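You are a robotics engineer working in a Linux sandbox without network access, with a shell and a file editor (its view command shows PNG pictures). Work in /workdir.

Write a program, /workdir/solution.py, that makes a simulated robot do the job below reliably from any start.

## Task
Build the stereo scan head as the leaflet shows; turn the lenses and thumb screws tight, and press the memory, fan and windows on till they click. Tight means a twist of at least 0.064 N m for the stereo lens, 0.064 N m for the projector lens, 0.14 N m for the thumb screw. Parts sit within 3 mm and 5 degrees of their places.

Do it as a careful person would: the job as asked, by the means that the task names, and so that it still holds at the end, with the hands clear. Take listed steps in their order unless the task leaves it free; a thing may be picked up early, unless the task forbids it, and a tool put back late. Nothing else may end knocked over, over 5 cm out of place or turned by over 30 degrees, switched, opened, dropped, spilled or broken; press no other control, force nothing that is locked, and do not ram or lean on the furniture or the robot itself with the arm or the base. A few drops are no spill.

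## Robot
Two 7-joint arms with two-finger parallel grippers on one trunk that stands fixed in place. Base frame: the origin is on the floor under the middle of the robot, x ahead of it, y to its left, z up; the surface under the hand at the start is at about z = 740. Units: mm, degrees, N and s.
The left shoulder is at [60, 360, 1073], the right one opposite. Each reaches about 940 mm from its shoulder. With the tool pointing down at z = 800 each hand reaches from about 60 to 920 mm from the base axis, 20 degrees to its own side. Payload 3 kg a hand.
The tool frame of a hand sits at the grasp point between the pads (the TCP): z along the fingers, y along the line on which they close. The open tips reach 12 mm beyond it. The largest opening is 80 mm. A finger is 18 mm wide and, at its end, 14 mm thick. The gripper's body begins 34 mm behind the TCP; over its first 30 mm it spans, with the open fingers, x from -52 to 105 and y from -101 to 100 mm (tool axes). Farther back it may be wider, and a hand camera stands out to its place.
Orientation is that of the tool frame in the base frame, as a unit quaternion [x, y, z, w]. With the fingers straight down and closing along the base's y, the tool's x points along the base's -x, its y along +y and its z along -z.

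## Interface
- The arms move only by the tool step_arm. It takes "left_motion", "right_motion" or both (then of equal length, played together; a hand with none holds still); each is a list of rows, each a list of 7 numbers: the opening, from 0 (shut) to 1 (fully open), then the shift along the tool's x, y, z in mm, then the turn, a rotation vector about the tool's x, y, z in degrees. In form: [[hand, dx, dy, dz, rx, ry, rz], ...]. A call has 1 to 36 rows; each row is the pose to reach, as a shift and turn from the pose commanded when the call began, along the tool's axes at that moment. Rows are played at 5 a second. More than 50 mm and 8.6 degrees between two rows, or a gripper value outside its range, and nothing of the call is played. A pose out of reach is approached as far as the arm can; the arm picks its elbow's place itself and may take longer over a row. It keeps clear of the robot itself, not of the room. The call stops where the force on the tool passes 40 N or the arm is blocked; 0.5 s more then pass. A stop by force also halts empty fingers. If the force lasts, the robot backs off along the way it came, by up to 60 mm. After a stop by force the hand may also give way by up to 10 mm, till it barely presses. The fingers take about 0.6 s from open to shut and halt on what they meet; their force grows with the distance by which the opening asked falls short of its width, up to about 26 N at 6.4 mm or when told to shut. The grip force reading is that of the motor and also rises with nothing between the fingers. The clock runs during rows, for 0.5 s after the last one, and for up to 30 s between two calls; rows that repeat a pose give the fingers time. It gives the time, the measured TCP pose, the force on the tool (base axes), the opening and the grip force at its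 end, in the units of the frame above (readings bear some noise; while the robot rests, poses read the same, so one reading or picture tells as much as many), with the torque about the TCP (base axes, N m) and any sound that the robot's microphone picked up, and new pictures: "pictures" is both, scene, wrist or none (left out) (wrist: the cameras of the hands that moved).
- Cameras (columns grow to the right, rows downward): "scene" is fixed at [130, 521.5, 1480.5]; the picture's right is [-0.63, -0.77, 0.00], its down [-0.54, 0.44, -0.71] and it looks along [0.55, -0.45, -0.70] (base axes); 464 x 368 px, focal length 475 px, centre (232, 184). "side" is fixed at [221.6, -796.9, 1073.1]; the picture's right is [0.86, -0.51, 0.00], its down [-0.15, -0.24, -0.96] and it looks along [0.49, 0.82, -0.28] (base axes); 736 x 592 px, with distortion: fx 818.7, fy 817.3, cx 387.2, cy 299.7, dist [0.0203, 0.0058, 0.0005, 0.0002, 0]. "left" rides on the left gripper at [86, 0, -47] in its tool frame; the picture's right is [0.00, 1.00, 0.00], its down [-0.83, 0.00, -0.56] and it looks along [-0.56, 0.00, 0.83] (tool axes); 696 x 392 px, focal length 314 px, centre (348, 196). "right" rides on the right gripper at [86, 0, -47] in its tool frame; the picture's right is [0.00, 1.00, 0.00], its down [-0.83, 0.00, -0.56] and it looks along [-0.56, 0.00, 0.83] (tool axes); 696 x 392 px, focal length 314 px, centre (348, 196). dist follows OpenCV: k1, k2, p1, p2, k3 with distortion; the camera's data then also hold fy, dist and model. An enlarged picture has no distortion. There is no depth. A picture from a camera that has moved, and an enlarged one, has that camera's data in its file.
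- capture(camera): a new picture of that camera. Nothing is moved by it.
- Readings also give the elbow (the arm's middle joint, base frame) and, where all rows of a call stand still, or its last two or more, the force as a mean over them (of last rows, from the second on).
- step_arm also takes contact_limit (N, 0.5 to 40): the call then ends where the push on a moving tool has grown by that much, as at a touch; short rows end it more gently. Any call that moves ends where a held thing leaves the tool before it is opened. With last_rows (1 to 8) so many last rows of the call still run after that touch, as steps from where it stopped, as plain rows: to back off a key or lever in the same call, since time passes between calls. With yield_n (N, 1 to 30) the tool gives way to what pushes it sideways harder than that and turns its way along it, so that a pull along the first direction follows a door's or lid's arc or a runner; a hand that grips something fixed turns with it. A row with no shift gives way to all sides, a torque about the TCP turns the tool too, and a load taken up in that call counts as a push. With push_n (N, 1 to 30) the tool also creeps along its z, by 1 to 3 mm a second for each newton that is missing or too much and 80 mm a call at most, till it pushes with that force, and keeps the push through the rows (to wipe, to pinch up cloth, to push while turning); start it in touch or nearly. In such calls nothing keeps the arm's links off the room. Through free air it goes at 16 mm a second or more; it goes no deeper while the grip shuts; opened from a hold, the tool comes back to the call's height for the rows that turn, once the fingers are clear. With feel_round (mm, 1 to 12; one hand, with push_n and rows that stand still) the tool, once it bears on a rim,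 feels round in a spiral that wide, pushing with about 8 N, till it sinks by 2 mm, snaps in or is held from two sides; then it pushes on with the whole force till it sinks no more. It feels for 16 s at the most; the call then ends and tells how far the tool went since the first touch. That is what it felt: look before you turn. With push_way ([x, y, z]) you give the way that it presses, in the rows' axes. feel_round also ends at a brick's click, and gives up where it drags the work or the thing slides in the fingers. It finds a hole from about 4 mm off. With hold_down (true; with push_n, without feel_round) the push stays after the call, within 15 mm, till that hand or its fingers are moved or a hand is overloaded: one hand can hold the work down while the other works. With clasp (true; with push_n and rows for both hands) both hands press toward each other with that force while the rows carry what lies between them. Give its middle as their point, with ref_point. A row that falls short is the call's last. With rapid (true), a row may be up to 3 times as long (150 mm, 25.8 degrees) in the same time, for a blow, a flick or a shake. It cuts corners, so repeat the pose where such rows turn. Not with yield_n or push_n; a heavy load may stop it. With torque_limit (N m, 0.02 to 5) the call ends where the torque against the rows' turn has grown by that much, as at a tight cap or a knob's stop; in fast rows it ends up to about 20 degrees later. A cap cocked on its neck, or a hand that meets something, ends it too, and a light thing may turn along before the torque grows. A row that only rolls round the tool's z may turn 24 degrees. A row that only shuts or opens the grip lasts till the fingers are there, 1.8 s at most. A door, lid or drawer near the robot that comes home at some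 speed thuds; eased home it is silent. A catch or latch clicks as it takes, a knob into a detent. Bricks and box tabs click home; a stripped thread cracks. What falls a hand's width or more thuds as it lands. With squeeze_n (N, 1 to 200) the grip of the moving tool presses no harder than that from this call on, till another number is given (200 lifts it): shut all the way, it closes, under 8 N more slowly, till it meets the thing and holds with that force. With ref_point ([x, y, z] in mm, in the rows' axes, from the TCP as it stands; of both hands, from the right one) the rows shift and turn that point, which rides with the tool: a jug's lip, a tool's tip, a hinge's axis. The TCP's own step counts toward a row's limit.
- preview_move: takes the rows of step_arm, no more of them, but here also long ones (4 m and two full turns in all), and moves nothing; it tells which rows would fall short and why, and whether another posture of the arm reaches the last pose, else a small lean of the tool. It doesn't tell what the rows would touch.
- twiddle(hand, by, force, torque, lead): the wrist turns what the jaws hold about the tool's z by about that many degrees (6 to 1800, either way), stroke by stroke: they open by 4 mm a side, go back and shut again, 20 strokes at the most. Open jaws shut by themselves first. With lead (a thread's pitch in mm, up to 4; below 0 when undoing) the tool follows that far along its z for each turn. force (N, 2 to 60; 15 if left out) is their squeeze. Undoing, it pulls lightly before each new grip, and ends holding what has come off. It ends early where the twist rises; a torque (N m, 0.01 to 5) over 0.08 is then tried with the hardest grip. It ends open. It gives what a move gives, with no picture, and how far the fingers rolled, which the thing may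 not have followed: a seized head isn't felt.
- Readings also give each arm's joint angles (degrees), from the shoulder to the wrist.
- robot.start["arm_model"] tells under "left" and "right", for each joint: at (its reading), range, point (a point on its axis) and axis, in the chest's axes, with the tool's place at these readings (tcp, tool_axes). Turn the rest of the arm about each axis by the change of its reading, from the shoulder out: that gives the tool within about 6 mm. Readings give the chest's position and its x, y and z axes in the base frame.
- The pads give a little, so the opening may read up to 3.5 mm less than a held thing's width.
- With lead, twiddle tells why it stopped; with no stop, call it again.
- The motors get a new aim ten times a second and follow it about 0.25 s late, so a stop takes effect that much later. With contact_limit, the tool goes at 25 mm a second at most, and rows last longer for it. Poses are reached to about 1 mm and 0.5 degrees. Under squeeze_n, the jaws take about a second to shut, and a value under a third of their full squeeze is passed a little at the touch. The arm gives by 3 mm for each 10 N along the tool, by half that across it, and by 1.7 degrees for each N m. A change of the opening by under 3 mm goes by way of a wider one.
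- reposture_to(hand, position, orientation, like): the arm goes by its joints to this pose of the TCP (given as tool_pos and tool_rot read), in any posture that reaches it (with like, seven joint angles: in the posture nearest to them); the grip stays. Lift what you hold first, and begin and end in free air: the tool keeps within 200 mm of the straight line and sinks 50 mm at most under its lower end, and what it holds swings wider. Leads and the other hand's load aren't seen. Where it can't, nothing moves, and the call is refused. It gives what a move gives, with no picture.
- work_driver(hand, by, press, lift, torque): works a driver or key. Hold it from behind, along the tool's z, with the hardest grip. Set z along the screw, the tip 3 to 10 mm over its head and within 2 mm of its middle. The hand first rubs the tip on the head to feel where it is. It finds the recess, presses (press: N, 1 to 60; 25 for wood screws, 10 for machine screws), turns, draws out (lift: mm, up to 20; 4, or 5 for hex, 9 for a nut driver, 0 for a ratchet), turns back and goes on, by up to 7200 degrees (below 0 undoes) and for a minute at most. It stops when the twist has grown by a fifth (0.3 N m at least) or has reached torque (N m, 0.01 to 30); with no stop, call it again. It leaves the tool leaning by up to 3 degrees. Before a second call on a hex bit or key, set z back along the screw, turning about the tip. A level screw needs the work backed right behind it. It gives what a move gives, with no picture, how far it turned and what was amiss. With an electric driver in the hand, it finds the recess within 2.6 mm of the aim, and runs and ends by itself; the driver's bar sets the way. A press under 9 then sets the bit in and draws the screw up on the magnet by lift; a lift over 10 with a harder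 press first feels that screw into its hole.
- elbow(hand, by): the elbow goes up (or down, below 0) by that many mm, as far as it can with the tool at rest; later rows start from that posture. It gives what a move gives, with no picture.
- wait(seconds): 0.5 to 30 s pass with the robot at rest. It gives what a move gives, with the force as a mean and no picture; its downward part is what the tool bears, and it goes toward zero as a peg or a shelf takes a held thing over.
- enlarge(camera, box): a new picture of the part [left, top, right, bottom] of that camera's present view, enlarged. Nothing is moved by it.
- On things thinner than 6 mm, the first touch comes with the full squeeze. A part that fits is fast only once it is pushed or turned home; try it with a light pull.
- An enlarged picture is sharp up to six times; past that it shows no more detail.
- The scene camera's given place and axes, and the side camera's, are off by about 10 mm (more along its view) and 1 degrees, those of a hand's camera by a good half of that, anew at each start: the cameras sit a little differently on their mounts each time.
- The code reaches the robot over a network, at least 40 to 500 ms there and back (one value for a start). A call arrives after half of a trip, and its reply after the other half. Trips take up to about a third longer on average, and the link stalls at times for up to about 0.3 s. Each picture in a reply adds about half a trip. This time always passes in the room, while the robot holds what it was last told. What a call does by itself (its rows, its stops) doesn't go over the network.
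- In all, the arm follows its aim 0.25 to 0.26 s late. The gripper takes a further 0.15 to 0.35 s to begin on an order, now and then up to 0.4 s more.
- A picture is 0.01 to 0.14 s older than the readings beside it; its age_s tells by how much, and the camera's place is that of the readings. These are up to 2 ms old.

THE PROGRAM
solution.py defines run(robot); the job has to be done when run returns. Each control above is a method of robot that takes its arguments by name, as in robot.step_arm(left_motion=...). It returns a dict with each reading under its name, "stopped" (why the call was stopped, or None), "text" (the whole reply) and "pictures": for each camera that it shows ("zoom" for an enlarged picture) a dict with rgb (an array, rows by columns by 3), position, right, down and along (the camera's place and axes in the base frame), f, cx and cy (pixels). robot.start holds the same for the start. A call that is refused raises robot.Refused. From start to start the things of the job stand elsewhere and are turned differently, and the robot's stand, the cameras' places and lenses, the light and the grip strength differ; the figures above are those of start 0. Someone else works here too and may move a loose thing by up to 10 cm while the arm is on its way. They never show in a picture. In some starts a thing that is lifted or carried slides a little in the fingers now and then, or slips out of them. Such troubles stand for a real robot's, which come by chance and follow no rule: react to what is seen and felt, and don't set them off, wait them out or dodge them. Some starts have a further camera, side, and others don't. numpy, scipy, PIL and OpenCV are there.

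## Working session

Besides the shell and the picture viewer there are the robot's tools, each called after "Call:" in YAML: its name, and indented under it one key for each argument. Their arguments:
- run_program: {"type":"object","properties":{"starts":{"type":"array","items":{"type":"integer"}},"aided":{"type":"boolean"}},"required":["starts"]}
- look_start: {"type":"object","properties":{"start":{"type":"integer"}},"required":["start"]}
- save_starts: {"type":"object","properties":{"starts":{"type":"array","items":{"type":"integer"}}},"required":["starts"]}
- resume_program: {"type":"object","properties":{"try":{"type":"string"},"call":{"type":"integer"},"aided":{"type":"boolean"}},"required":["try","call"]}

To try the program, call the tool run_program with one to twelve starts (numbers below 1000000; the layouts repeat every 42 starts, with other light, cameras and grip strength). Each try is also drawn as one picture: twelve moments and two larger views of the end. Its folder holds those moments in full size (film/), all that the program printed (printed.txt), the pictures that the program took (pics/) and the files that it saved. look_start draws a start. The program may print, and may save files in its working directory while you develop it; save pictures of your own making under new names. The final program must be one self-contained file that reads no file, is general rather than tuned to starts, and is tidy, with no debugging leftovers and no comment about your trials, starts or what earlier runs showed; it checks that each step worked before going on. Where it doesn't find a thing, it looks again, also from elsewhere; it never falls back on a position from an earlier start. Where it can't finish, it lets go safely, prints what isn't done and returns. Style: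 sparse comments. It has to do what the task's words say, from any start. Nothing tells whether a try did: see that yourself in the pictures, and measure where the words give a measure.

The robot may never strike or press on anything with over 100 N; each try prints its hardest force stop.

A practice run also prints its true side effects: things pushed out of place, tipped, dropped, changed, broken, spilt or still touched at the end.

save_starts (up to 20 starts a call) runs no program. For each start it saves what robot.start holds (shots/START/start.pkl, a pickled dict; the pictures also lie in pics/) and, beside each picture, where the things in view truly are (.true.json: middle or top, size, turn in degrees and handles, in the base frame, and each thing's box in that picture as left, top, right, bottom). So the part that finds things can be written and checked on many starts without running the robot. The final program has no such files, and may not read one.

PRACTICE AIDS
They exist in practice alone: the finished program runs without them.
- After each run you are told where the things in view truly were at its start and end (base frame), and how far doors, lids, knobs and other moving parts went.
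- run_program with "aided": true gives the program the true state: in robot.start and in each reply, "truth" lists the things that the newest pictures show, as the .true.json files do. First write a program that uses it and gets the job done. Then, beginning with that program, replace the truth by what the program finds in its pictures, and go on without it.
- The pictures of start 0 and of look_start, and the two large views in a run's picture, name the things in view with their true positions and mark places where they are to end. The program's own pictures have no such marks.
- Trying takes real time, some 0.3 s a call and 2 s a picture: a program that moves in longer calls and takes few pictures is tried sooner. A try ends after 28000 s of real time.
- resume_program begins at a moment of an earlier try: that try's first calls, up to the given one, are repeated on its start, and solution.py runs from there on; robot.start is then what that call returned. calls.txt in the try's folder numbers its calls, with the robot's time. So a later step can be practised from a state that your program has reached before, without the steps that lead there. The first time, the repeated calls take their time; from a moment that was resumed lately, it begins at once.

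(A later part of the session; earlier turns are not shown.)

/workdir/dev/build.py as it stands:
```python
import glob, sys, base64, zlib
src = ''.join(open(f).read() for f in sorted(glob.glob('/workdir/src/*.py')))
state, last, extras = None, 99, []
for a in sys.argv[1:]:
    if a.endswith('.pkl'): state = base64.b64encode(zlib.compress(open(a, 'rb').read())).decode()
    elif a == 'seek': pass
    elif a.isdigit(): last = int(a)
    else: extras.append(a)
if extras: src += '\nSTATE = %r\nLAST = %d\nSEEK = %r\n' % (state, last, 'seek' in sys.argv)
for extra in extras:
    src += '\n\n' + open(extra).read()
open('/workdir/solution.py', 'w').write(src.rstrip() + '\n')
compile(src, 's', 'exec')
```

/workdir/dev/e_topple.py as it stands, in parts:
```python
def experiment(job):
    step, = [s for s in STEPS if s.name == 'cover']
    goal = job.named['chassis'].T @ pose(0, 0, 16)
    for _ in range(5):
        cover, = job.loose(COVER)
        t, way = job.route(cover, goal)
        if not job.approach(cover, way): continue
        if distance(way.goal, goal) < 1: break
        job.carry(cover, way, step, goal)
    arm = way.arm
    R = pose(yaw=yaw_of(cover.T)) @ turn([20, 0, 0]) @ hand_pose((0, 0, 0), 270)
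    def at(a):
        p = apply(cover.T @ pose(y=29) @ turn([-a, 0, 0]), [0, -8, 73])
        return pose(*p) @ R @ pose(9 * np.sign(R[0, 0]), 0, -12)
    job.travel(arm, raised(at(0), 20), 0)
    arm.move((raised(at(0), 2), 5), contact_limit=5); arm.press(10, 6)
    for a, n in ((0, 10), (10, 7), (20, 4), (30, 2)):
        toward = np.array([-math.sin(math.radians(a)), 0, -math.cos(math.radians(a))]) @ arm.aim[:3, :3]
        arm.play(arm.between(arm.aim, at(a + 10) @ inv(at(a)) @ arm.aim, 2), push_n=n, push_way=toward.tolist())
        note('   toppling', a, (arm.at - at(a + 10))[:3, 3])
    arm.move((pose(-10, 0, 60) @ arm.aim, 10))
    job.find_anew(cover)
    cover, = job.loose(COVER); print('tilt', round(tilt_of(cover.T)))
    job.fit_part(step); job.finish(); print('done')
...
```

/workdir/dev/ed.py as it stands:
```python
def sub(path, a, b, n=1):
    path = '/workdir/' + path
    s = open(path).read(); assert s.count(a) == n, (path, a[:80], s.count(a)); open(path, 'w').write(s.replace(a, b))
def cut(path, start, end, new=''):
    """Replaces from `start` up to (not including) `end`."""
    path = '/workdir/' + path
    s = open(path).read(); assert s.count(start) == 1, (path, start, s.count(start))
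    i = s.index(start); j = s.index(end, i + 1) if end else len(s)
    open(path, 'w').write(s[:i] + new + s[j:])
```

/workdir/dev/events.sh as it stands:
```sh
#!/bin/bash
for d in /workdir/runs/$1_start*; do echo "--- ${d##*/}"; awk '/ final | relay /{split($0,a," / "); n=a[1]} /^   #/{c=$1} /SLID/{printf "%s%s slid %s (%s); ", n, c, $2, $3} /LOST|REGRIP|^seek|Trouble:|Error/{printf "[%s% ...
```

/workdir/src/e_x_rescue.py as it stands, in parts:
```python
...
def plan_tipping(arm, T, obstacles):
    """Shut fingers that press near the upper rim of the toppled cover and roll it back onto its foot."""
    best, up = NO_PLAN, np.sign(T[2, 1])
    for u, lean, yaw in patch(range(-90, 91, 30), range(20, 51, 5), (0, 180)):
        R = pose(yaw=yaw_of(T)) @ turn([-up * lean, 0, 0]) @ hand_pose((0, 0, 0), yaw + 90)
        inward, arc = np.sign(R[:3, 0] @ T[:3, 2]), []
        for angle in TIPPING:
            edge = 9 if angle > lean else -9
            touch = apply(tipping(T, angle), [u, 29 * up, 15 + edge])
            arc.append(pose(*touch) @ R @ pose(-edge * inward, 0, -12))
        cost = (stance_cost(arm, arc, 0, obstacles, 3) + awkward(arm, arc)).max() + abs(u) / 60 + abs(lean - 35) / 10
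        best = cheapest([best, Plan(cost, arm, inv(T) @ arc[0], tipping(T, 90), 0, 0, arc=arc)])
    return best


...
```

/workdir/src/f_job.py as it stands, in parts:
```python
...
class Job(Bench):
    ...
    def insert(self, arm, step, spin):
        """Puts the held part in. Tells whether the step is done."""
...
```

Call:
run_program:
  starts: [163,148,164,136]

```text
start 163: the program ran to its end; ended at 191 s after 85 calls; force stops 0; side effects: none; picture: runs/046_start163/film.png
truly, at the start (base frame, mm): scanner chassis middle [685.0, -24.0, 782.0], turned -91.0 degrees; processor board middle [671.0, 274.0, 746.0], turned -83.0 degrees; copper heat sink middle [547.0, 222.0, 750.0], turned -117.0 degrees; camera module middle [652.0, -272.0, 756.0], turned -114.0 degrees; camera module middle [539.0, -231.0, 756.0], turned -107.0 degrees; pattern projector middle [543.0, -408.0, 755.0], turned -72.0 degrees; stripe slide middle [560.0, -289.0, 748.0], turned -97.0 degrees; texture camera middle [643.0, -328.0, 768.0], turned -78.0 degrees; drying cartridge middle [713.0, -399.0, 755.0], turned -75.0 degrees; scanner cover middle [821.0, -51.0, 776.0], turned -81.0 degrees; cooling fan middle [610.0, 219.0, 746.0], turned -105.0 degrees; memory module middle [784.0, 191.0, 770.0], turned -90.0 degrees; stereo lens middle [580.0, -169.0, 757.0], turned -97.0 degrees; stereo lens middle [707.0, -270.0, 757.0], turned -102.0 degrees; projector lens middle [784.0, -277.0, 757.0], turned -75.0 degrees; thumb screw middle [784.0, 267.0, 758.0], turned -90.0 degrees
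truly, at the end (base frame, mm): scanner chassis middle [685.0, -24.0, 782.0], turned -91.0 degrees; processor board middle [671.0, 274.0, 746.0], turned -83.0 degrees; copper heat sink middle [547.0, 222.0, 750.0], turned -117.0 degrees; camera module middle [652.0, -272.0, 756.0], turned -114.0 degrees; camera module middle [539.0, -231.0, 756.0], turned -107.0 degrees; pattern projector middle [543.0, -408.0, 755.0], turned -72.0 degrees; stripe slide middle [560.0, -289.0, 748.0], turned -97.0 degrees; texture camera middle [643.0, -328.0, 768.0], turned -78.0 degrees; drying cartridge middle [713.0, -399.0, 755.0], turned -75.0 degrees; scanner cover middle [685.0, -23.0, 792.0], turned -91.0 degrees; cooling fan middle [610.0, 219.0, 746.0], turned -105.0 degrees; memory module middle [784.0, 191.0, 770.0], turned -90.0 degrees; stereo lens middle [580.0, -169.0, 757.0], turned -97.0 degrees; stereo lens middle [707.0, -270.0, 757.0], turned -102.0 degrees; projector lens middle [784.0, -277.0, 757.0], turned -75.0 degrees; thumb screw middle [784.0, 267.0, 758.0], turned -90.0 degrees
tilt 0
done

start 148: the program ran to its end; ended at 171 s after 77 calls; force stops 0; side effects: none; picture: runs/046_start148/film.png
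truly, at the start (base frame, mm): scanner chassis middle [643.0, 0.0, 782.0], turned -90.0 degrees; processor board middle [682.0, 273.0, 746.0], turned -76.0 degrees; copper heat sink middle [593.0, 249.0, 750.0], turned -114.0 degrees; camera module middle [535.0, -161.0, 756.0], turned -81.0 degrees; camera module middle [606.0, -230.0, 756.0], turned -99.0 degrees; pattern projector middle [613.0, -412.0, 755.0], turned -82.0 degrees; stripe slide middle [763.0, -306.0, 748.0], turned -64.0 degrees; texture camera middle [785.0, -183.0, 768.0], turned -95.0 degrees; drying cartridge middle [801.0, -356.0, 755.0], turned -98.0 degrees; scanner cover middle [783.0, 33.0, 776.0], turned -86.0 degrees; cooling fan middle [541.0, 319.0, 746.0], turned -92.0 degrees; memory module middle [849.0, 295.0, 770.0], turned -89.0 degrees; stereo lens middle [670.0, -260.0, 757.0], turned -109.0 degrees; stereo lens middle [536.0, -245.0, 757.0], turned -59.0 degrees; projector lens middle [800.0, -228.0, 757.0], turned -83.0 degrees; thumb screw middle [848.0, 371.0, 758.0], turned -89.0 degrees
truly, at the end (base frame, mm): scanner chassis middle [643.0, 0.0, 782.0], turned -90.0 degrees; processor board middle [682.0, 273.0, 746.0], turned -76.0 degrees; copper heat sink middle [593.0, 249.0, 750.0], turned -114.0 degrees; camera module middle [535.0, -161.0, 756.0], turned -81.0 degrees; camera module middle [606.0, -230.0, 756.0], turned -99.0 degrees; pattern projector middle [613.0, -412.0, 755.0], turned -82.0 degrees; stripe slide middle [763.0, -306.0, 748.0], turned -64.0 degrees; texture camera middle [785.0, -183.0, 768.0], turned -95.0 degrees; drying cartridge middle [801.0, -356.0, 755.0], turned -98.0 degrees; scanner cover middle [643.0, 0.0, 792.0], turned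 -90.0 degrees; cooling fan middle [541.0, 319.0, 746.0], turned -92.0 degrees; memory module middle [849.0, 295.0, 770.0], turned -89.0 degrees; stereo lens middle [670.0, -260.0, 757.0], turned -109.0 degrees; stereo lens middle [536.0, -245.0, 757.0], turned -59.0 degrees; projector lens middle [800.0, -228.0, 757.0], turned -83.0 degrees; thumb screw middle [848.0, 371.0, 758.0], turned -89.0 degrees
tilt 0
done

start 164: the program ran to its end; ended at 160 s after 75 calls; force stops 0; side effects: none; picture: runs/046_start164/film.png
truly, at the start (base frame, mm): scanner chassis middle [691.0, -18.0, 782.0], turned -93.0 degrees; processor board middle [690.0, 234.0, 746.0], turned -98.0 degrees; copper heat sink middle [607.0, 155.0, 750.0], turned -112.0 degrees; camera module middle [531.0, -246.0, 756.0], turned -104.0 degrees; camera module middle [582.0, -184.0, 756.0], turned -115.0 degrees; pattern projector middle [721.0, -438.0, 755.0], turned -106.0 degrees; stripe slide middle [557.0, -334.0, 748.0], turned -76.0 degrees; texture camera middle [824.0, -307.0, 768.0], turned -93.0 degrees; drying cartridge middle [770.0, -368.0, 755.0], turned -111.0 degrees; scanner cover middle [801.0, -46.0, 776.0], turned -89.0 degrees; cooling fan middle [597.0, 234.0, 746.0], turned -57.0 degrees; memory module middle [891.0, 200.0, 770.0], turned -121.0 degrees; stereo lens middle [666.0, -264.0, 757.0], turned -105.0 degrees; stereo lens middle [674.0, -335.0, 757.0], turned -62.0 degrees; projector lens middle [777.0, -285.0, 757.0], turned -110.0 degrees; thumb screw middle [931.0, 265.0, 758.0], turned -121.0 degrees
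truly, at the end (base frame, mm): scanner chassis middle [691.0, -18.0, 782.0], turned -93.0 degrees; processor board middle [690.0, 234.0, 746.0], turned -98.0 degrees; copper heat sink middle [607.0, 155.0, 750.0], turned -112.0 degrees; camera module middle [531.0, -246.0, 756.0], turned -104.0 degrees; camera module middle [582.0, -184.0, 756.0], turned -115.0 degrees; pattern projector middle [721.0, -438.0, 755.0], turned -106.0 degrees; stripe slide middle [557.0, -334.0, 748.0], turned -76.0 degrees; texture camera middle [824.0, -307.0, 768.0], turned -93.0 degrees; drying cartridge middle [770.0, -368.0, 755.0], turned -111.0 degrees; scanner cover middle [691.0, -18.0, 792.0], turned -93.0 degrees; cooling fan middle [597.0, 234.0, 746.0], turned -57.0 degrees; memory module middle [891.0, 200.0, 770.0], turned -121.0 degrees; stereo lens middle [666.0, -264.0, 757.0], turned -105.0 degrees; stereo lens middle [674.0, -335.0, 757.0], turned -62.0 degrees; projector lens middle [777.0, -285.0, 757.0], turned -110.0 degrees; thumb screw middle [931.0, 265.0, 758.0], turned -121.0 degrees
tilt 0
done

start 136: the program ran to its end; ended at 192 s after 83 calls; force stops 0; side effects: none; picture: runs/046_start136/film.png
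truly, at the start (base frame, mm): scanner chassis middle [665.0, 30.0, 782.0], turned -88.0 degrees; processor board middle [665.0, 310.0, 746.0], turned -59.0 degrees; copper heat sink middle [545.0, 211.0, 750.0], turned -90.0 degrees; camera module middle [662.0, -265.0, 756.0], turned -115.0 degrees; camera module middle [688.0, -329.0, 756.0], turned -92.0 degrees; pattern projector middle [555.0, -390.0, 755.0], turned -118.0 degrees; stripe slide middle [536.0, -314.0, 748.0], turned -96.0 degrees; texture camera middle [737.0, -338.0, 768.0], turned -101.0 degrees; drying cartridge middle [755.0, -424.0, 755.0], turned -67.0 degrees; scanner cover middle [808.0, 15.0, 776.0], turned -73.0 degrees; cooling fan middle [561.0, 285.0, 746.0], turned -107.0 degrees; memory module middle [830.0, 288.0, 770.0], turned -86.0 degrees; stereo lens middle [559.0, -188.0, 757.0], turned -92.0 degrees; stereo lens middle [793.0, -284.0, 757.0], turned -100.0 degrees; projector lens middle [715.0, -262.0, 757.0], turned -99.0 degrees; thumb screw middle [825.0, 364.0, 758.0], turned -86.0 degrees
truly, at the end (base frame, mm): scanner chassis middle [665.0, 30.0, 782.0], turned -88.0 degrees; processor board middle [665.0, 310.0, 746.0], turned -59.0 degrees; copper heat sink middle [545.0, 211.0, 750.0], turned -90.0 degrees; camera module middle [662.0, -265.0, 756.0], turned -115.0 degrees; camera module middle [688.0, -329.0, 756.0], turned -92.0 degrees; pattern projector middle [555.0, -390.0, 755.0], turned -118.0 degrees; stripe slide middle [536.0, -314.0, 748.0], turned -96.0 degrees; texture camera middle [737.0, -338.0, 768.0], turned -101.0 degrees; drying cartridge middle [755.0, -424.0, 755.0], turned -67.0 degrees; scanner cover middle [665.0, 29.0, 792.0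], turned -88.0 degrees; cooling fan middle [561.0, 285.0, 746.0], turned -107.0 degrees; memory module middle [830.0, 288.0, 770.0], turned -86.0 degrees; stereo lens middle [559.0, -188.0, 757.0], turned -92.0 degrees; stereo lens middle [793.0, -284.0, 757.0], turned -100.0 degrees; projector lens middle [715.0, -262.0, 757.0], turned -99.0 degrees; thumb screw middle [825.0, 364.0, 758.0], turned -86.0 degrees
tilt 0
done
```

```bash
cd /workdir && for s in 163 148 164; do grep -B3 -A1 -E 'toppling' runs/046_start$s/log.txt | sed 's/ j=[-0-9,]*//' | cut -c1-250; grep -E 'spot|cover /' runs/046_start$s/log.txt | cut -c1-150; echo; done
```

```text
   #51 step_arm r 6 {'contact_limit': 5} t=117 p=[807.8 -54.3 830. ] F=[ 0.5  0.5 -0.8] M=0.020 g=20 w=0.1 
   #52 step_arm r 6 {'push_n': 10} t=119 p=[808.5 -54.3 827.6] F=[-2.4 -2.4  8.8] M=0.040 g=21 w=0.1 
   #53 step_arm r 7 {'push_n': 10} t=121 p=[822.1 -54.1 827.4] F=[ 1.7 -2.2  9.7] M=0.000 g=20 w=0.1 
   toppling 0 [ 2.74 -0.92 -0.23]
   #54 step_arm r 7 {'push_n': 7} t=123 p=[834.5 -54.2 825.1] F=[ 1.4 -0.1  6.4] M=0.010 g=21 w=0.1 
   toppling 10 [ 2.49 -0.75 -0.59]
   #55 step_arm r 7 {'push_n': 4} t=125 p=[846.4 -54.2 818.2] F=[0.2 0.  0.6] M=0.000 g=20 w=0.1 
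   toppling 20 [ 2.27 -0.49 -3.37]
   #56 step_arm r 7 {'push_n': 2} t=127 p=[854.  -54.4 806.2] F=[-0.2 -0.4 -0.2] M=0.000 g=20 w=0.1 
   toppling 30 [-1.35 -0.45 -9.22]
   #57 step_arm r 9  t=130 p=[842.7 -54.6 866. ] F=[-0.2 -0.4  0.6] M=0.010 g=20 w=0.1 
   spot cover 0.76 [776.38 -51.37 740.  ] 0.00
cover / cover final right 0.37 [ 0. -0. 71.] (array([-0., -0.,  0.]), 89.39978499430168) 7 58 None

   #40 step_arm l 6 {'contact_limit': 5} t=89 p=[808.2  35.2 829.4] F=[0.5 0.1 0.2] M=0.030 g=31 w=0.0 
   #41 step_arm l 6 {'push_n': 10} t=90 p=[808.9  35.2 827.4] F=[-2.   0.7  9.7] M=0.040 g=31 w=0.0 
   #42 step_arm l 7 {'push_n': 10} t=93 p=[822.4  36.1 827.8] F=[-0.4  1.2  9.8] M=0.040 g=31 w=0.0 
   toppling 0 [1.59 0.16 0.17]
   #43 step_arm l 7 {'push_n': 7} t=95 p=[834.9  37.1 825.7] F=[1.9 0.  6.4] M=0.030 g=31 w=0.0 
   toppling 10 [1.48 0.22 0.01]
   #44 step_arm l 7 {'push_n': 4} t=97 p=[846.4  38.3 816.4] F=[ 0.2 -0.3  0.4] M=0.020 g=31 w=0.0 
   toppling 20 [ 0.89  0.51 -5.17]
   #45 step_arm l 7 {'push_n': 2} t=99 p=[854.8  38.6 806.5] F=[ 0.2 -0.6 -0.7] M=-0.040 g=31 w=0.0 
   toppling 30 [-1.9  -0.03 -8.92]
   #46 step_arm l 9  t=101 p=[844.1  39.  865.5] F=[ 0.8 -0.1 -0.1] M=0.000 g=31 w=0.0 
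   spot cover 0.86 [767.84  31.48 740.  ] 0.00
cover / cover final left 0.31 [-0.  0. 71.] (array([ 0., -0.,  0.]), -85.5845398746578) 7 58 None

   #40 step_arm r 6 {'contact_limit': 5} t=92 p=[826.4 -46.  828.4] F=[ 0.5  0.  -0.4] M=-0.010 g=16 w=0.0 
   #41 step_arm r 6 {'push_n': 10} t=93 p=[827.8 -45.6 827.6] F=[-3.  -1.4  9.3] M=0.000 g=16 w=0.0 
   #42 step_arm r 7 {'push_n': 10} t=95 p=[840.8 -45.6 827.5] F=[-0.5 -1.9  9.3] M=-0.040 g=16 w=0.0 
   toppling 0 [ 2.18  0.44 -0.13]
   #43 step_arm r 7 {'push_n': 7} t=97 p=[853.3 -45.4 825.3] F=[ 1.6 -1.6  5.1] M=0.010 g=15 w=0.0 
   toppling 10 [ 2.03  0.42 -0.39]
   #44 step_arm r 7 {'push_n': 4} t=99 p=[864.3 -45.1 820.8] F=[ 1.6 -0.1  3.5] M=0.010 g=16 w=0.0 
   toppling 20 [ 0.91  0.51 -0.77]
   #45 step_arm r 7 {'push_n': 2} t=100 p=[864.5 -46.1 817.4] F=[-0.1 -0.8 -0.7] M=-0.010 g=16 w=0.0 right hand out of reach, approached as far as the arm can: row 1 (row 1: the arm is stretched; short by 1.0 mm and 0.0 degrees)
   toppling 30 [-10.11  -0.69   1.98]
   #46 step_arm r 9  t=102 p=[855.4 -46.4 878.8] F=[0.1 0.1 0.1] M=0.010 g=16 w=0.0 
   spot cover 0.90 [787.16 -47.69 740.  ] 0.00
cover / cover final right 0.49 [ 0. -0. 71.] (array([-0., -0.,  0.]), 90.5313395664135) 7 58 None
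```

```bash
cd /workdir && python3 - <<'EOF'
import sys; sys.path.insert(0,'dev')
from ed import sub, cut
sub('dev/e_topple.py', '[0, -8, 73]', '[-arm.sign * 70, -20, 73]')
sub('dev/e_topple.py', '((0, 10), (10, 7), (20, 4), (30, 2))', '((0, 10), (10, 7), (20, 4), (30, 3), (40, 2))')
sub('src/e_x_rescue.py', '15 + edge', '17 + edge')
EOF
python3 dev/build.py dev/x_run.py dev/e_topple.py; wc -l /tmp/cal_all.txt; sort -k6,6n /tmp/cal_all.txt | head -4; awk '{for(i=1;i<=NF;i++) if($i=="dold" && $(i+1)>0.7) print}' /tmp/cal_all.txt
```

```text
166 /tmp/cal_all.txt
040_start93 0 found 0.43 sup 0.52 min 0.46 T [701.27  18.34] -86.30 mount [ 2.23 -0.55 14.31] [ 0.11 -0.4   0.3 ] -0.011 dold 0.00 4s
040_start96 0 found 0.53 sup 0.53 min 0.49 T [674.17 -13.04] -76.16 mount [ 1.56 -3.66 -7.2 ] [ 0.74 -0.07  0.75] 0.001 dold 0.02 4s
036_start54 0 found 0.50 sup 0.54 min 0.49 T [673.72 -13.62] -76.09 mount [-4.2  -2.4  -0.68] [-0.23 -0.18 -0.29] 0.002 dold 0.09 4s
042_start105 1 found 0.52 sup 0.54 min 0.52 T [661.99  -2.93] -93.45 mount [-6.78  4.24  4.4 ] [-0.3  -0.03  0.33] -0.007 dold 1.11 5s
036_start57 0 found 0.61 sup 0.69 min 0.57 T [707.27 -11.7 ] -86.48 mount [ 0.65 -3.84  4.04] [-0.12 -0.08 -0.44] 0.003 dold 2.77 4s
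037_start29 1 found 0.48 sup 0.62 min 0.48 T [650.96  17.03] -79.35 mount [3.51 0.96 8.13] [-0.17  0.22 -0.46] 0.005 dold 2.96 6s
040_start91 1 found 0.51 sup 0.64 min 0.62 T [668.37  -9.71] -80.38 mount [ 0.75 -3.15 -7.22] [-0.41 -0.6   0.11] -0.003 dold 0.79 4s
041_start130 1 found 0.52 sup 0.61 min 0.57 T [648.37  15.87] -89.46 mount [-0.55 -3.5   4.2 ] [0.38 0.06 0.36] 0.003 dold 1.52 3s
042_start100 0 found 0.52 sup 0.63 min 0.57 T [690.58 -14.37] -93.02 mount [-0.56 -1.43  2.  ] [-0.13  0.23  0.36] 0.005 dold 1.60 4s
042_start101 0 found 0.58 sup 0.64 min 0.59 T [664.03 -10.34] -84.80 mount [-2.01 -4.71 -0.71] [ 0.34 -0.13  0.34] 0.000 dold 1.55 9s
042_start105 1 found 0.52 sup 0.54 min 0.52 T [661.99  -2.93] -93.45 mount [-6.78  4.24  4.4 ] [-0.3  -0.03  0.33] -0.007 dold 1.11 5s
042_start109 1 found 0.47 sup 0.55 min 0.48 T [680.96  27.68] -93.72 mount [-0.09 -8.21 -1.26] [0.11 0.03 0.  ] -0.006 dold 1.64 6s
044_start80 0 found 0.54 sup 0.63 min 0.58 T [691.12 -17.96] -93.20 mount [ 1.   -4.84 -2.32] [0.52 0.22 0.27] -0.001 dold 0.72 5s
044_start80 1 found 0.43 sup 0.64 min 0.61 T [690.99 -18.  ] -93.16 mount [  2.17   2.41 -11.18] [-0.2   0.49  0.38] 0.006 dold 1.37 5s
045_start123 1 found 0.46 sup 0.57 min 0.51 T [647.26 -13.3 ] -84.75 mount [-1.65 -0.42 13.67] [-0.22 -0.1   0.58] -0.017 dold 8.49 4s
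```

Call:
run_program:
  starts: [163,148,164]

```text
start 163: the program ran to its end; ended at 197 s after 90 calls; force stops 0; side effects: none; picture: runs/047_start163/film.png
truly, at the start (base frame, mm): scanner chassis middle [685.0, -24.0, 782.0], turned -91.0 degrees; processor board middle [671.0, 274.0, 746.0], turned -83.0 degrees; copper heat sink middle [547.0, 222.0, 750.0], turned -117.0 degrees; camera module middle [652.0, -272.0, 756.0], turned -114.0 degrees; camera module middle [539.0, -231.0, 756.0], turned -107.0 degrees; pattern projector middle [543.0, -408.0, 755.0], turned -72.0 degrees; stripe slide middle [560.0, -289.0, 748.0], turned -97.0 degrees; texture camera middle [643.0, -328.0, 768.0], turned -78.0 degrees; drying cartridge middle [713.0, -399.0, 755.0], turned -75.0 degrees; scanner cover middle [821.0, -51.0, 776.0], turned -81.0 degrees; cooling fan middle [610.0, 219.0, 746.0], turned -105.0 degrees; memory module middle [784.0, 191.0, 770.0], turned -90.0 degrees; stereo lens middle [580.0, -169.0, 757.0], turned -97.0 degrees; stereo lens middle [707.0, -270.0, 757.0], turned -102.0 degrees; projector lens middle [784.0, -277.0, 757.0], turned -75.0 degrees; thumb screw middle [784.0, 267.0, 758.0], turned -90.0 degrees
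truly, at the end (base frame, mm): scanner chassis middle [685.0, -24.0, 782.0], turned -91.0 degrees; processor board middle [671.0, 274.0, 746.0], turned -83.0 degrees; copper heat sink middle [547.0, 222.0, 750.0], turned -117.0 degrees; camera module middle [652.0, -272.0, 756.0], turned -114.0 degrees; camera module middle [539.0, -231.0, 756.0], turned -107.0 degrees; pattern projector middle [543.0, -408.0, 755.0], turned -72.0 degrees; stripe slide middle [560.0, -289.0, 748.0], turned -97.0 degrees; texture camera middle [643.0, -328.0, 768.0], turned -78.0 degrees; drying cartridge middle [713.0, -399.0, 755.0], turned -75.0 degrees; scanner cover middle [685.0, -23.0, 792.0], turned -91.0 degrees; cooling fan middle [610.0, 219.0, 746.0], turned -105.0 degrees; memory module middle [784.0, 191.0, 770.0], turned -90.0 degrees; stereo lens middle [580.0, -169.0, 757.0], turned -97.0 degrees; stereo lens middle [707.0, -270.0, 757.0], turned -102.0 degrees; projector lens middle [784.0, -277.0, 757.0], turned -75.0 degrees; thumb screw middle [784.0, 267.0, 758.0], turned -90.0 degrees
tilt 0
done

start 148: the program ran to its end; ended at 165 s after 74 calls; force stops 0; side effects: none; picture: runs/047_start148/film.png
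truly, at the start (base frame, mm): scanner chassis middle [643.0, 0.0, 782.0], turned -90.0 degrees; processor board middle [682.0, 273.0, 746.0], turned -76.0 degrees; copper heat sink middle [593.0, 249.0, 750.0], turned -114.0 degrees; camera module middle [535.0, -161.0, 756.0], turned -81.0 degrees; camera module middle [606.0, -230.0, 756.0], turned -99.0 degrees; pattern projector middle [613.0, -412.0, 755.0], turned -82.0 degrees; stripe slide middle [763.0, -306.0, 748.0], turned -64.0 degrees; texture camera middle [785.0, -183.0, 768.0], turned -95.0 degrees; drying cartridge middle [801.0, -356.0, 755.0], turned -98.0 degrees; scanner cover middle [783.0, 33.0, 776.0], turned -86.0 degrees; cooling fan middle [541.0, 319.0, 746.0], turned -92.0 degrees; memory module middle [849.0, 295.0, 770.0], turned -89.0 degrees; stereo lens middle [670.0, -260.0, 757.0], turned -109.0 degrees; stereo lens middle [536.0, -245.0, 757.0], turned -59.0 degrees; projector lens middle [800.0, -228.0, 757.0], turned -83.0 degrees; thumb screw middle [848.0, 371.0, 758.0], turned -89.0 degrees
truly, at the end (base frame, mm): scanner chassis middle [643.0, 0.0, 782.0], turned -90.0 degrees; processor board middle [682.0, 273.0, 746.0], turned -76.0 degrees; copper heat sink middle [593.0, 249.0, 750.0], turned -114.0 degrees; camera module middle [535.0, -161.0, 756.0], turned -81.0 degrees; camera module middle [606.0, -230.0, 756.0], turned -99.0 degrees; pattern projector middle [613.0, -412.0, 755.0], turned -82.0 degrees; stripe slide middle [763.0, -306.0, 748.0], turned -64.0 degrees; texture camera middle [785.0, -183.0, 768.0], turned -95.0 degrees; drying cartridge middle [801.0, -356.0, 755.0], turned -98.0 degrees; scanner cover middle [643.0, 0.0, 792.0], turned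 -90.0 degrees; cooling fan middle [541.0, 319.0, 746.0], turned -92.0 degrees; memory module middle [849.0, 295.0, 770.0], turned -89.0 degrees; stereo lens middle [670.0, -260.0, 757.0], turned -109.0 degrees; stereo lens middle [536.0, -245.0, 757.0], turned -59.0 degrees; projector lens middle [800.0, -228.0, 757.0], turned -83.0 degrees; thumb screw middle [848.0, 371.0, 758.0], turned -89.0 degrees
tilt 0
done

start 164: the program ran to its end; ended at 197 s after 90 calls; force stops 0; side effects: none; picture: runs/047_start164/film.png
truly, at the start (base frame, mm): scanner chassis middle [691.0, -18.0, 782.0], turned -93.0 degrees; processor board middle [690.0, 234.0, 746.0], turned -98.0 degrees; copper heat sink middle [607.0, 155.0, 750.0], turned -112.0 degrees; camera module middle [531.0, -246.0, 756.0], turned -104.0 degrees; camera module middle [582.0, -184.0, 756.0], turned -115.0 degrees; pattern projector middle [721.0, -438.0, 755.0], turned -106.0 degrees; stripe slide middle [557.0, -334.0, 748.0], turned -76.0 degrees; texture camera middle [824.0, -307.0, 768.0], turned -93.0 degrees; drying cartridge middle [770.0, -368.0, 755.0], turned -111.0 degrees; scanner cover middle [801.0, -46.0, 776.0], turned -89.0 degrees; cooling fan middle [597.0, 234.0, 746.0], turned -57.0 degrees; memory module middle [891.0, 200.0, 770.0], turned -121.0 degrees; stereo lens middle [666.0, -264.0, 757.0], turned -105.0 degrees; stereo lens middle [674.0, -335.0, 757.0], turned -62.0 degrees; projector lens middle [777.0, -285.0, 757.0], turned -110.0 degrees; thumb screw middle [931.0, 265.0, 758.0], turned -121.0 degrees
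truly, at the end (base frame, mm): scanner chassis middle [691.0, -18.0, 782.0], turned -93.0 degrees; processor board middle [690.0, 234.0, 746.0], turned -98.0 degrees; copper heat sink middle [607.0, 155.0, 750.0], turned -112.0 degrees; camera module middle [531.0, -246.0, 756.0], turned -104.0 degrees; camera module middle [582.0, -184.0, 756.0], turned -115.0 degrees; pattern projector middle [721.0, -438.0, 755.0], turned -106.0 degrees; stripe slide middle [557.0, -334.0, 748.0], turned -76.0 degrees; texture camera middle [824.0, -307.0, 768.0], turned -93.0 degrees; drying cartridge middle [770.0, -368.0, 755.0], turned -111.0 degrees; scanner cover middle [691.0, -18.0, 792.0], turned -93.0 degrees; cooling fan middle [597.0, 234.0, 746.0], turned -57.0 degrees; memory module middle [891.0, 200.0, 770.0], turned -121.0 degrees; stereo lens middle [666.0, -264.0, 757.0], turned -105.0 degrees; stereo lens middle [674.0, -335.0, 757.0], turned -62.0 degrees; projector lens middle [777.0, -285.0, 757.0], turned -110.0 degrees; thumb screw middle [931.0, 265.0, 758.0], turned -121.0 degrees
tilt 0
done
```

```bash
cd /workdir && ls && wc -l src/*.py && grep -B1 -E 'toppling|spot' runs/047_start*/log.txt | head -60
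```

```text
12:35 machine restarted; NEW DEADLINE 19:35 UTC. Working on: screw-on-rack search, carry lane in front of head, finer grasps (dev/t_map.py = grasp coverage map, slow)
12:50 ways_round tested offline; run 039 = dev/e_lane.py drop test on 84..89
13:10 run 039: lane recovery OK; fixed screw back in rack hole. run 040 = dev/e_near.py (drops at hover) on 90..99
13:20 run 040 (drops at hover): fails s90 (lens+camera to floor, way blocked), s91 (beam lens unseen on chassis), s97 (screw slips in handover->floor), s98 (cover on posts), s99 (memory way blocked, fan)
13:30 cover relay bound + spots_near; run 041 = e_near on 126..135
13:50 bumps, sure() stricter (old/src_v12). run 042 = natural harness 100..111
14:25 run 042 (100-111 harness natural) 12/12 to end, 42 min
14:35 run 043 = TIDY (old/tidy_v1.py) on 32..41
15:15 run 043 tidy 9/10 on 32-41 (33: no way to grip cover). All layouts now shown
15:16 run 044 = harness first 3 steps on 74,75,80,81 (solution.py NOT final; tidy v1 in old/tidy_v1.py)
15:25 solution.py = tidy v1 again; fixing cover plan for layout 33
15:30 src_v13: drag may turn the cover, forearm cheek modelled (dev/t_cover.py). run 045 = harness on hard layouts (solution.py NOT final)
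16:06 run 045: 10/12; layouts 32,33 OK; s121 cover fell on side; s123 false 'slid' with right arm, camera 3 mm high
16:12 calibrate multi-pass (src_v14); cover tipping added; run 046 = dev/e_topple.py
dev
old
pics
runs
shots
solution.py
src
start0
    84 src/a_head.py
   312 src/b_vision.py
   223 src/c_things.py
   299 src/c_x_fallen.py
   241 src/d_arm.py
   183 src/e_plan.py
   272 src/e_x_rescue.py
   771 src/f_job.py
    11 src/g_run.py
  2396 total
runs/047_start148/log.txt-   #42 step_arm l 7 {'push_n': 10} t=92 j=19,53,1,80,-17,30,-143 p=[803.9 103.1 827.7] F=[-4.6  0.6 13.2] M=0.030 g=31 w=0.0 
runs/047_start148/log.txt:   toppling 0 [-0.04 -1.22 -2.02]
runs/047_start148/log.txt-   #43 step_arm l 7 {'push_n': 7} t=94 j=18,56,1,75,-17,32,-144 p=[817.3 103.8 827.8] F=[-5.6  0.8 11.5] M=-0.040 g=31 w=0.0 
runs/047_start148/log.txt:   toppling 10 [ 0.21 -1.51 -1.99]
runs/047_start148/log.txt-   #44 step_arm l 7 {'push_n': 4} t=96 j=18,58,2,70,-16,35,-145 p=[831.1 105.  828.5] F=[-2.2 -1.2  8.7] M=0.000 g=31 w=0.0 
runs/047_start148/log.txt:   toppling 20 [ 1.04 -1.29  0.93]
runs/047_start148/log.txt-   #45 step_arm l 7 {'push_n': 3} t=98 j=17,62,2,63,-16,38,-147 p=[847.3 105.3 829.2] F=[-0.4 -1.9  6.4] M=0.020 g=31 w=0.0 
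runs/047_start148/log.txt:   toppling 30 [ 4.85 -1.91  6.07]
runs/047_start148/log.txt-   #46 step_arm l 7 {'push_n': 2} t=100 j=17,66,3,55,-15,41,-148 p=[863.  106.4 826.8] F=[ 1.5 -2.4  7.3] M=0.010 g=31 w=0.0 
runs/047_start148/log.txt:   toppling 40 [ 9.12 -1.67 10.2 ]
--
runs/047_start148/log.txt-      fit #53 ['COVER'] moved [ 0.46  0.   -0.34] [-0.  -0.2 -0. ] support 0.23 0.93
runs/047_start148/log.txt:   spot cover 0.83 [794.19  37.27 740.  ] 0.00
--
runs/047_start163/log.txt-   #54 step_arm r 7 {'push_n': 10} t=120 j=20,52,-3,82,-10,27,-152 p=[ 805.1 -122.   827.6] F=[-2.4 -0.7  9.5] M=0.020 g=19 w=0.1 
runs/047_start163/log.txt:   toppling 0 [-1.02 -0.09 -2.12]
runs/047_start163/log.txt-   #55 step_arm r 7 {'push_n': 7} t=122 j=20,54,-2,78,-10,29,-153 p=[ 818.4 -121.7  827.6] F=[-3.4  0.4  7.9] M=-0.020 g=20 w=0.1 
runs/047_start163/log.txt:   toppling 10 [-0.91  0.41 -2.19]
runs/047_start163/log.txt-   #56 step_arm r 7 {'push_n': 4} t=124 j=19,57,-2,72,-10,32,-154 p=[ 833.2 -122.5  827.5] F=[-2.4  0.2  7.6] M=0.030 g=19 w=0.1 
runs/047_start163/log.txt:   toppling 20 [ 0.88 -0.2  -0.07]
runs/047_start163/log.txt-   #57 step_arm r 7 {'push_n': 3} t=126 j=18,60,-1,66,-9,35,-154 p=[ 848.5 -121.5  829.3] F=[-2.1  2.   9.1] M=0.010 g=20 w=0.1 
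runs/047_start163/log.txt:   toppling 30 [3.76 0.99 6.17]
runs/047_start163/log.txt-   #58 step_arm r 7 {'push_n': 2} t=129 j=18,65,-1,58,-9,38,-156 p=[ 864.8 -121.6  828.3] F=[0.9 2.2 8.6] M=-0.020 g=19 w=0.1 
runs/047_start163/log.txt:   toppling 40 [ 8.6   1.06 11.7 ]
--
runs/047_start163/log.txt-      fit #65 ['COVER'] moved [-0.18 -0.    0.04] [-0.    0.02  0.  ] support 0.23 1.00
runs/047_start163/log.txt:   spot cover 0.75 [796.94 -55.62 740.  ] 0.00
--
runs/047_start164/log.txt-   #42 step_arm r 7 {'push_n': 10} t=93 j=20,57,-3,73,-7,31,-156 p=[ 829.1 -113.7  827.5] F=[-3.1  0.1 10. ] M=0.000 g=16 w=0.0 
runs/047_start164/log.txt:   toppling 0 [ 1.02  1.42 -2.22]
runs/047_start164/log.txt-   #43 step_arm r 7 {'push_n': 7} t=95 j=20,60,-2,68,-7,34,-157 p=[ 842.1 -112.8  827.6] F=[-3.3  0.6  8.4] M=-0.020 g=16 w=0.0 
runs/047_start164/log.txt:   toppling 10 [ 0.83  2.09 -2.19]
runs/047_start164/log.txt-   #44 step_arm r 7 {'push_n': 4} t=97 j=19,63,-2,61,-7,37,-158 p=[ 856.  -113.2  827.6] F=[-2.8 -1.2  7.4] M=0.010 g=16 w=0.0 
runs/047_start164/log.txt:   toppling 20 [1.72 1.46 0.03]
runs/047_start164/log.txt-   #45 step_arm r 7 {'push_n': 3} t=99 j=18,68,-2,53,-7,40,-158 p=[ 870.5 -112.4  827.6] F=[-0.3  0.8  6.8] M=0.000 g=16 w=0.0 
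runs/047_start164/log.txt:   toppling 30 [3.8  2.05 4.47]
runs/047_start164/log.txt-   #46 step_arm r 7 {'push_n': 2} t=101 j=18,76,-1,38,-6,47,-160 p=[ 886.6 -112.1  827.5] F=[-1.8  1.  12.7] M=0.030 g=16 w=0.0 
runs/047_start164/log.txt:   toppling 40 [ 8.44  2.15 10.9 ]
--
runs/047_start164/log.txt-      fit #53 ['COVER'] moved [0.67 0.   0.35] [-0.   -0.07  0.  ] support 0.22 1.00
runs/047_start164/log.txt:   spot cover 0.89 [852.98 -48.23 740.  ] 0.00
```

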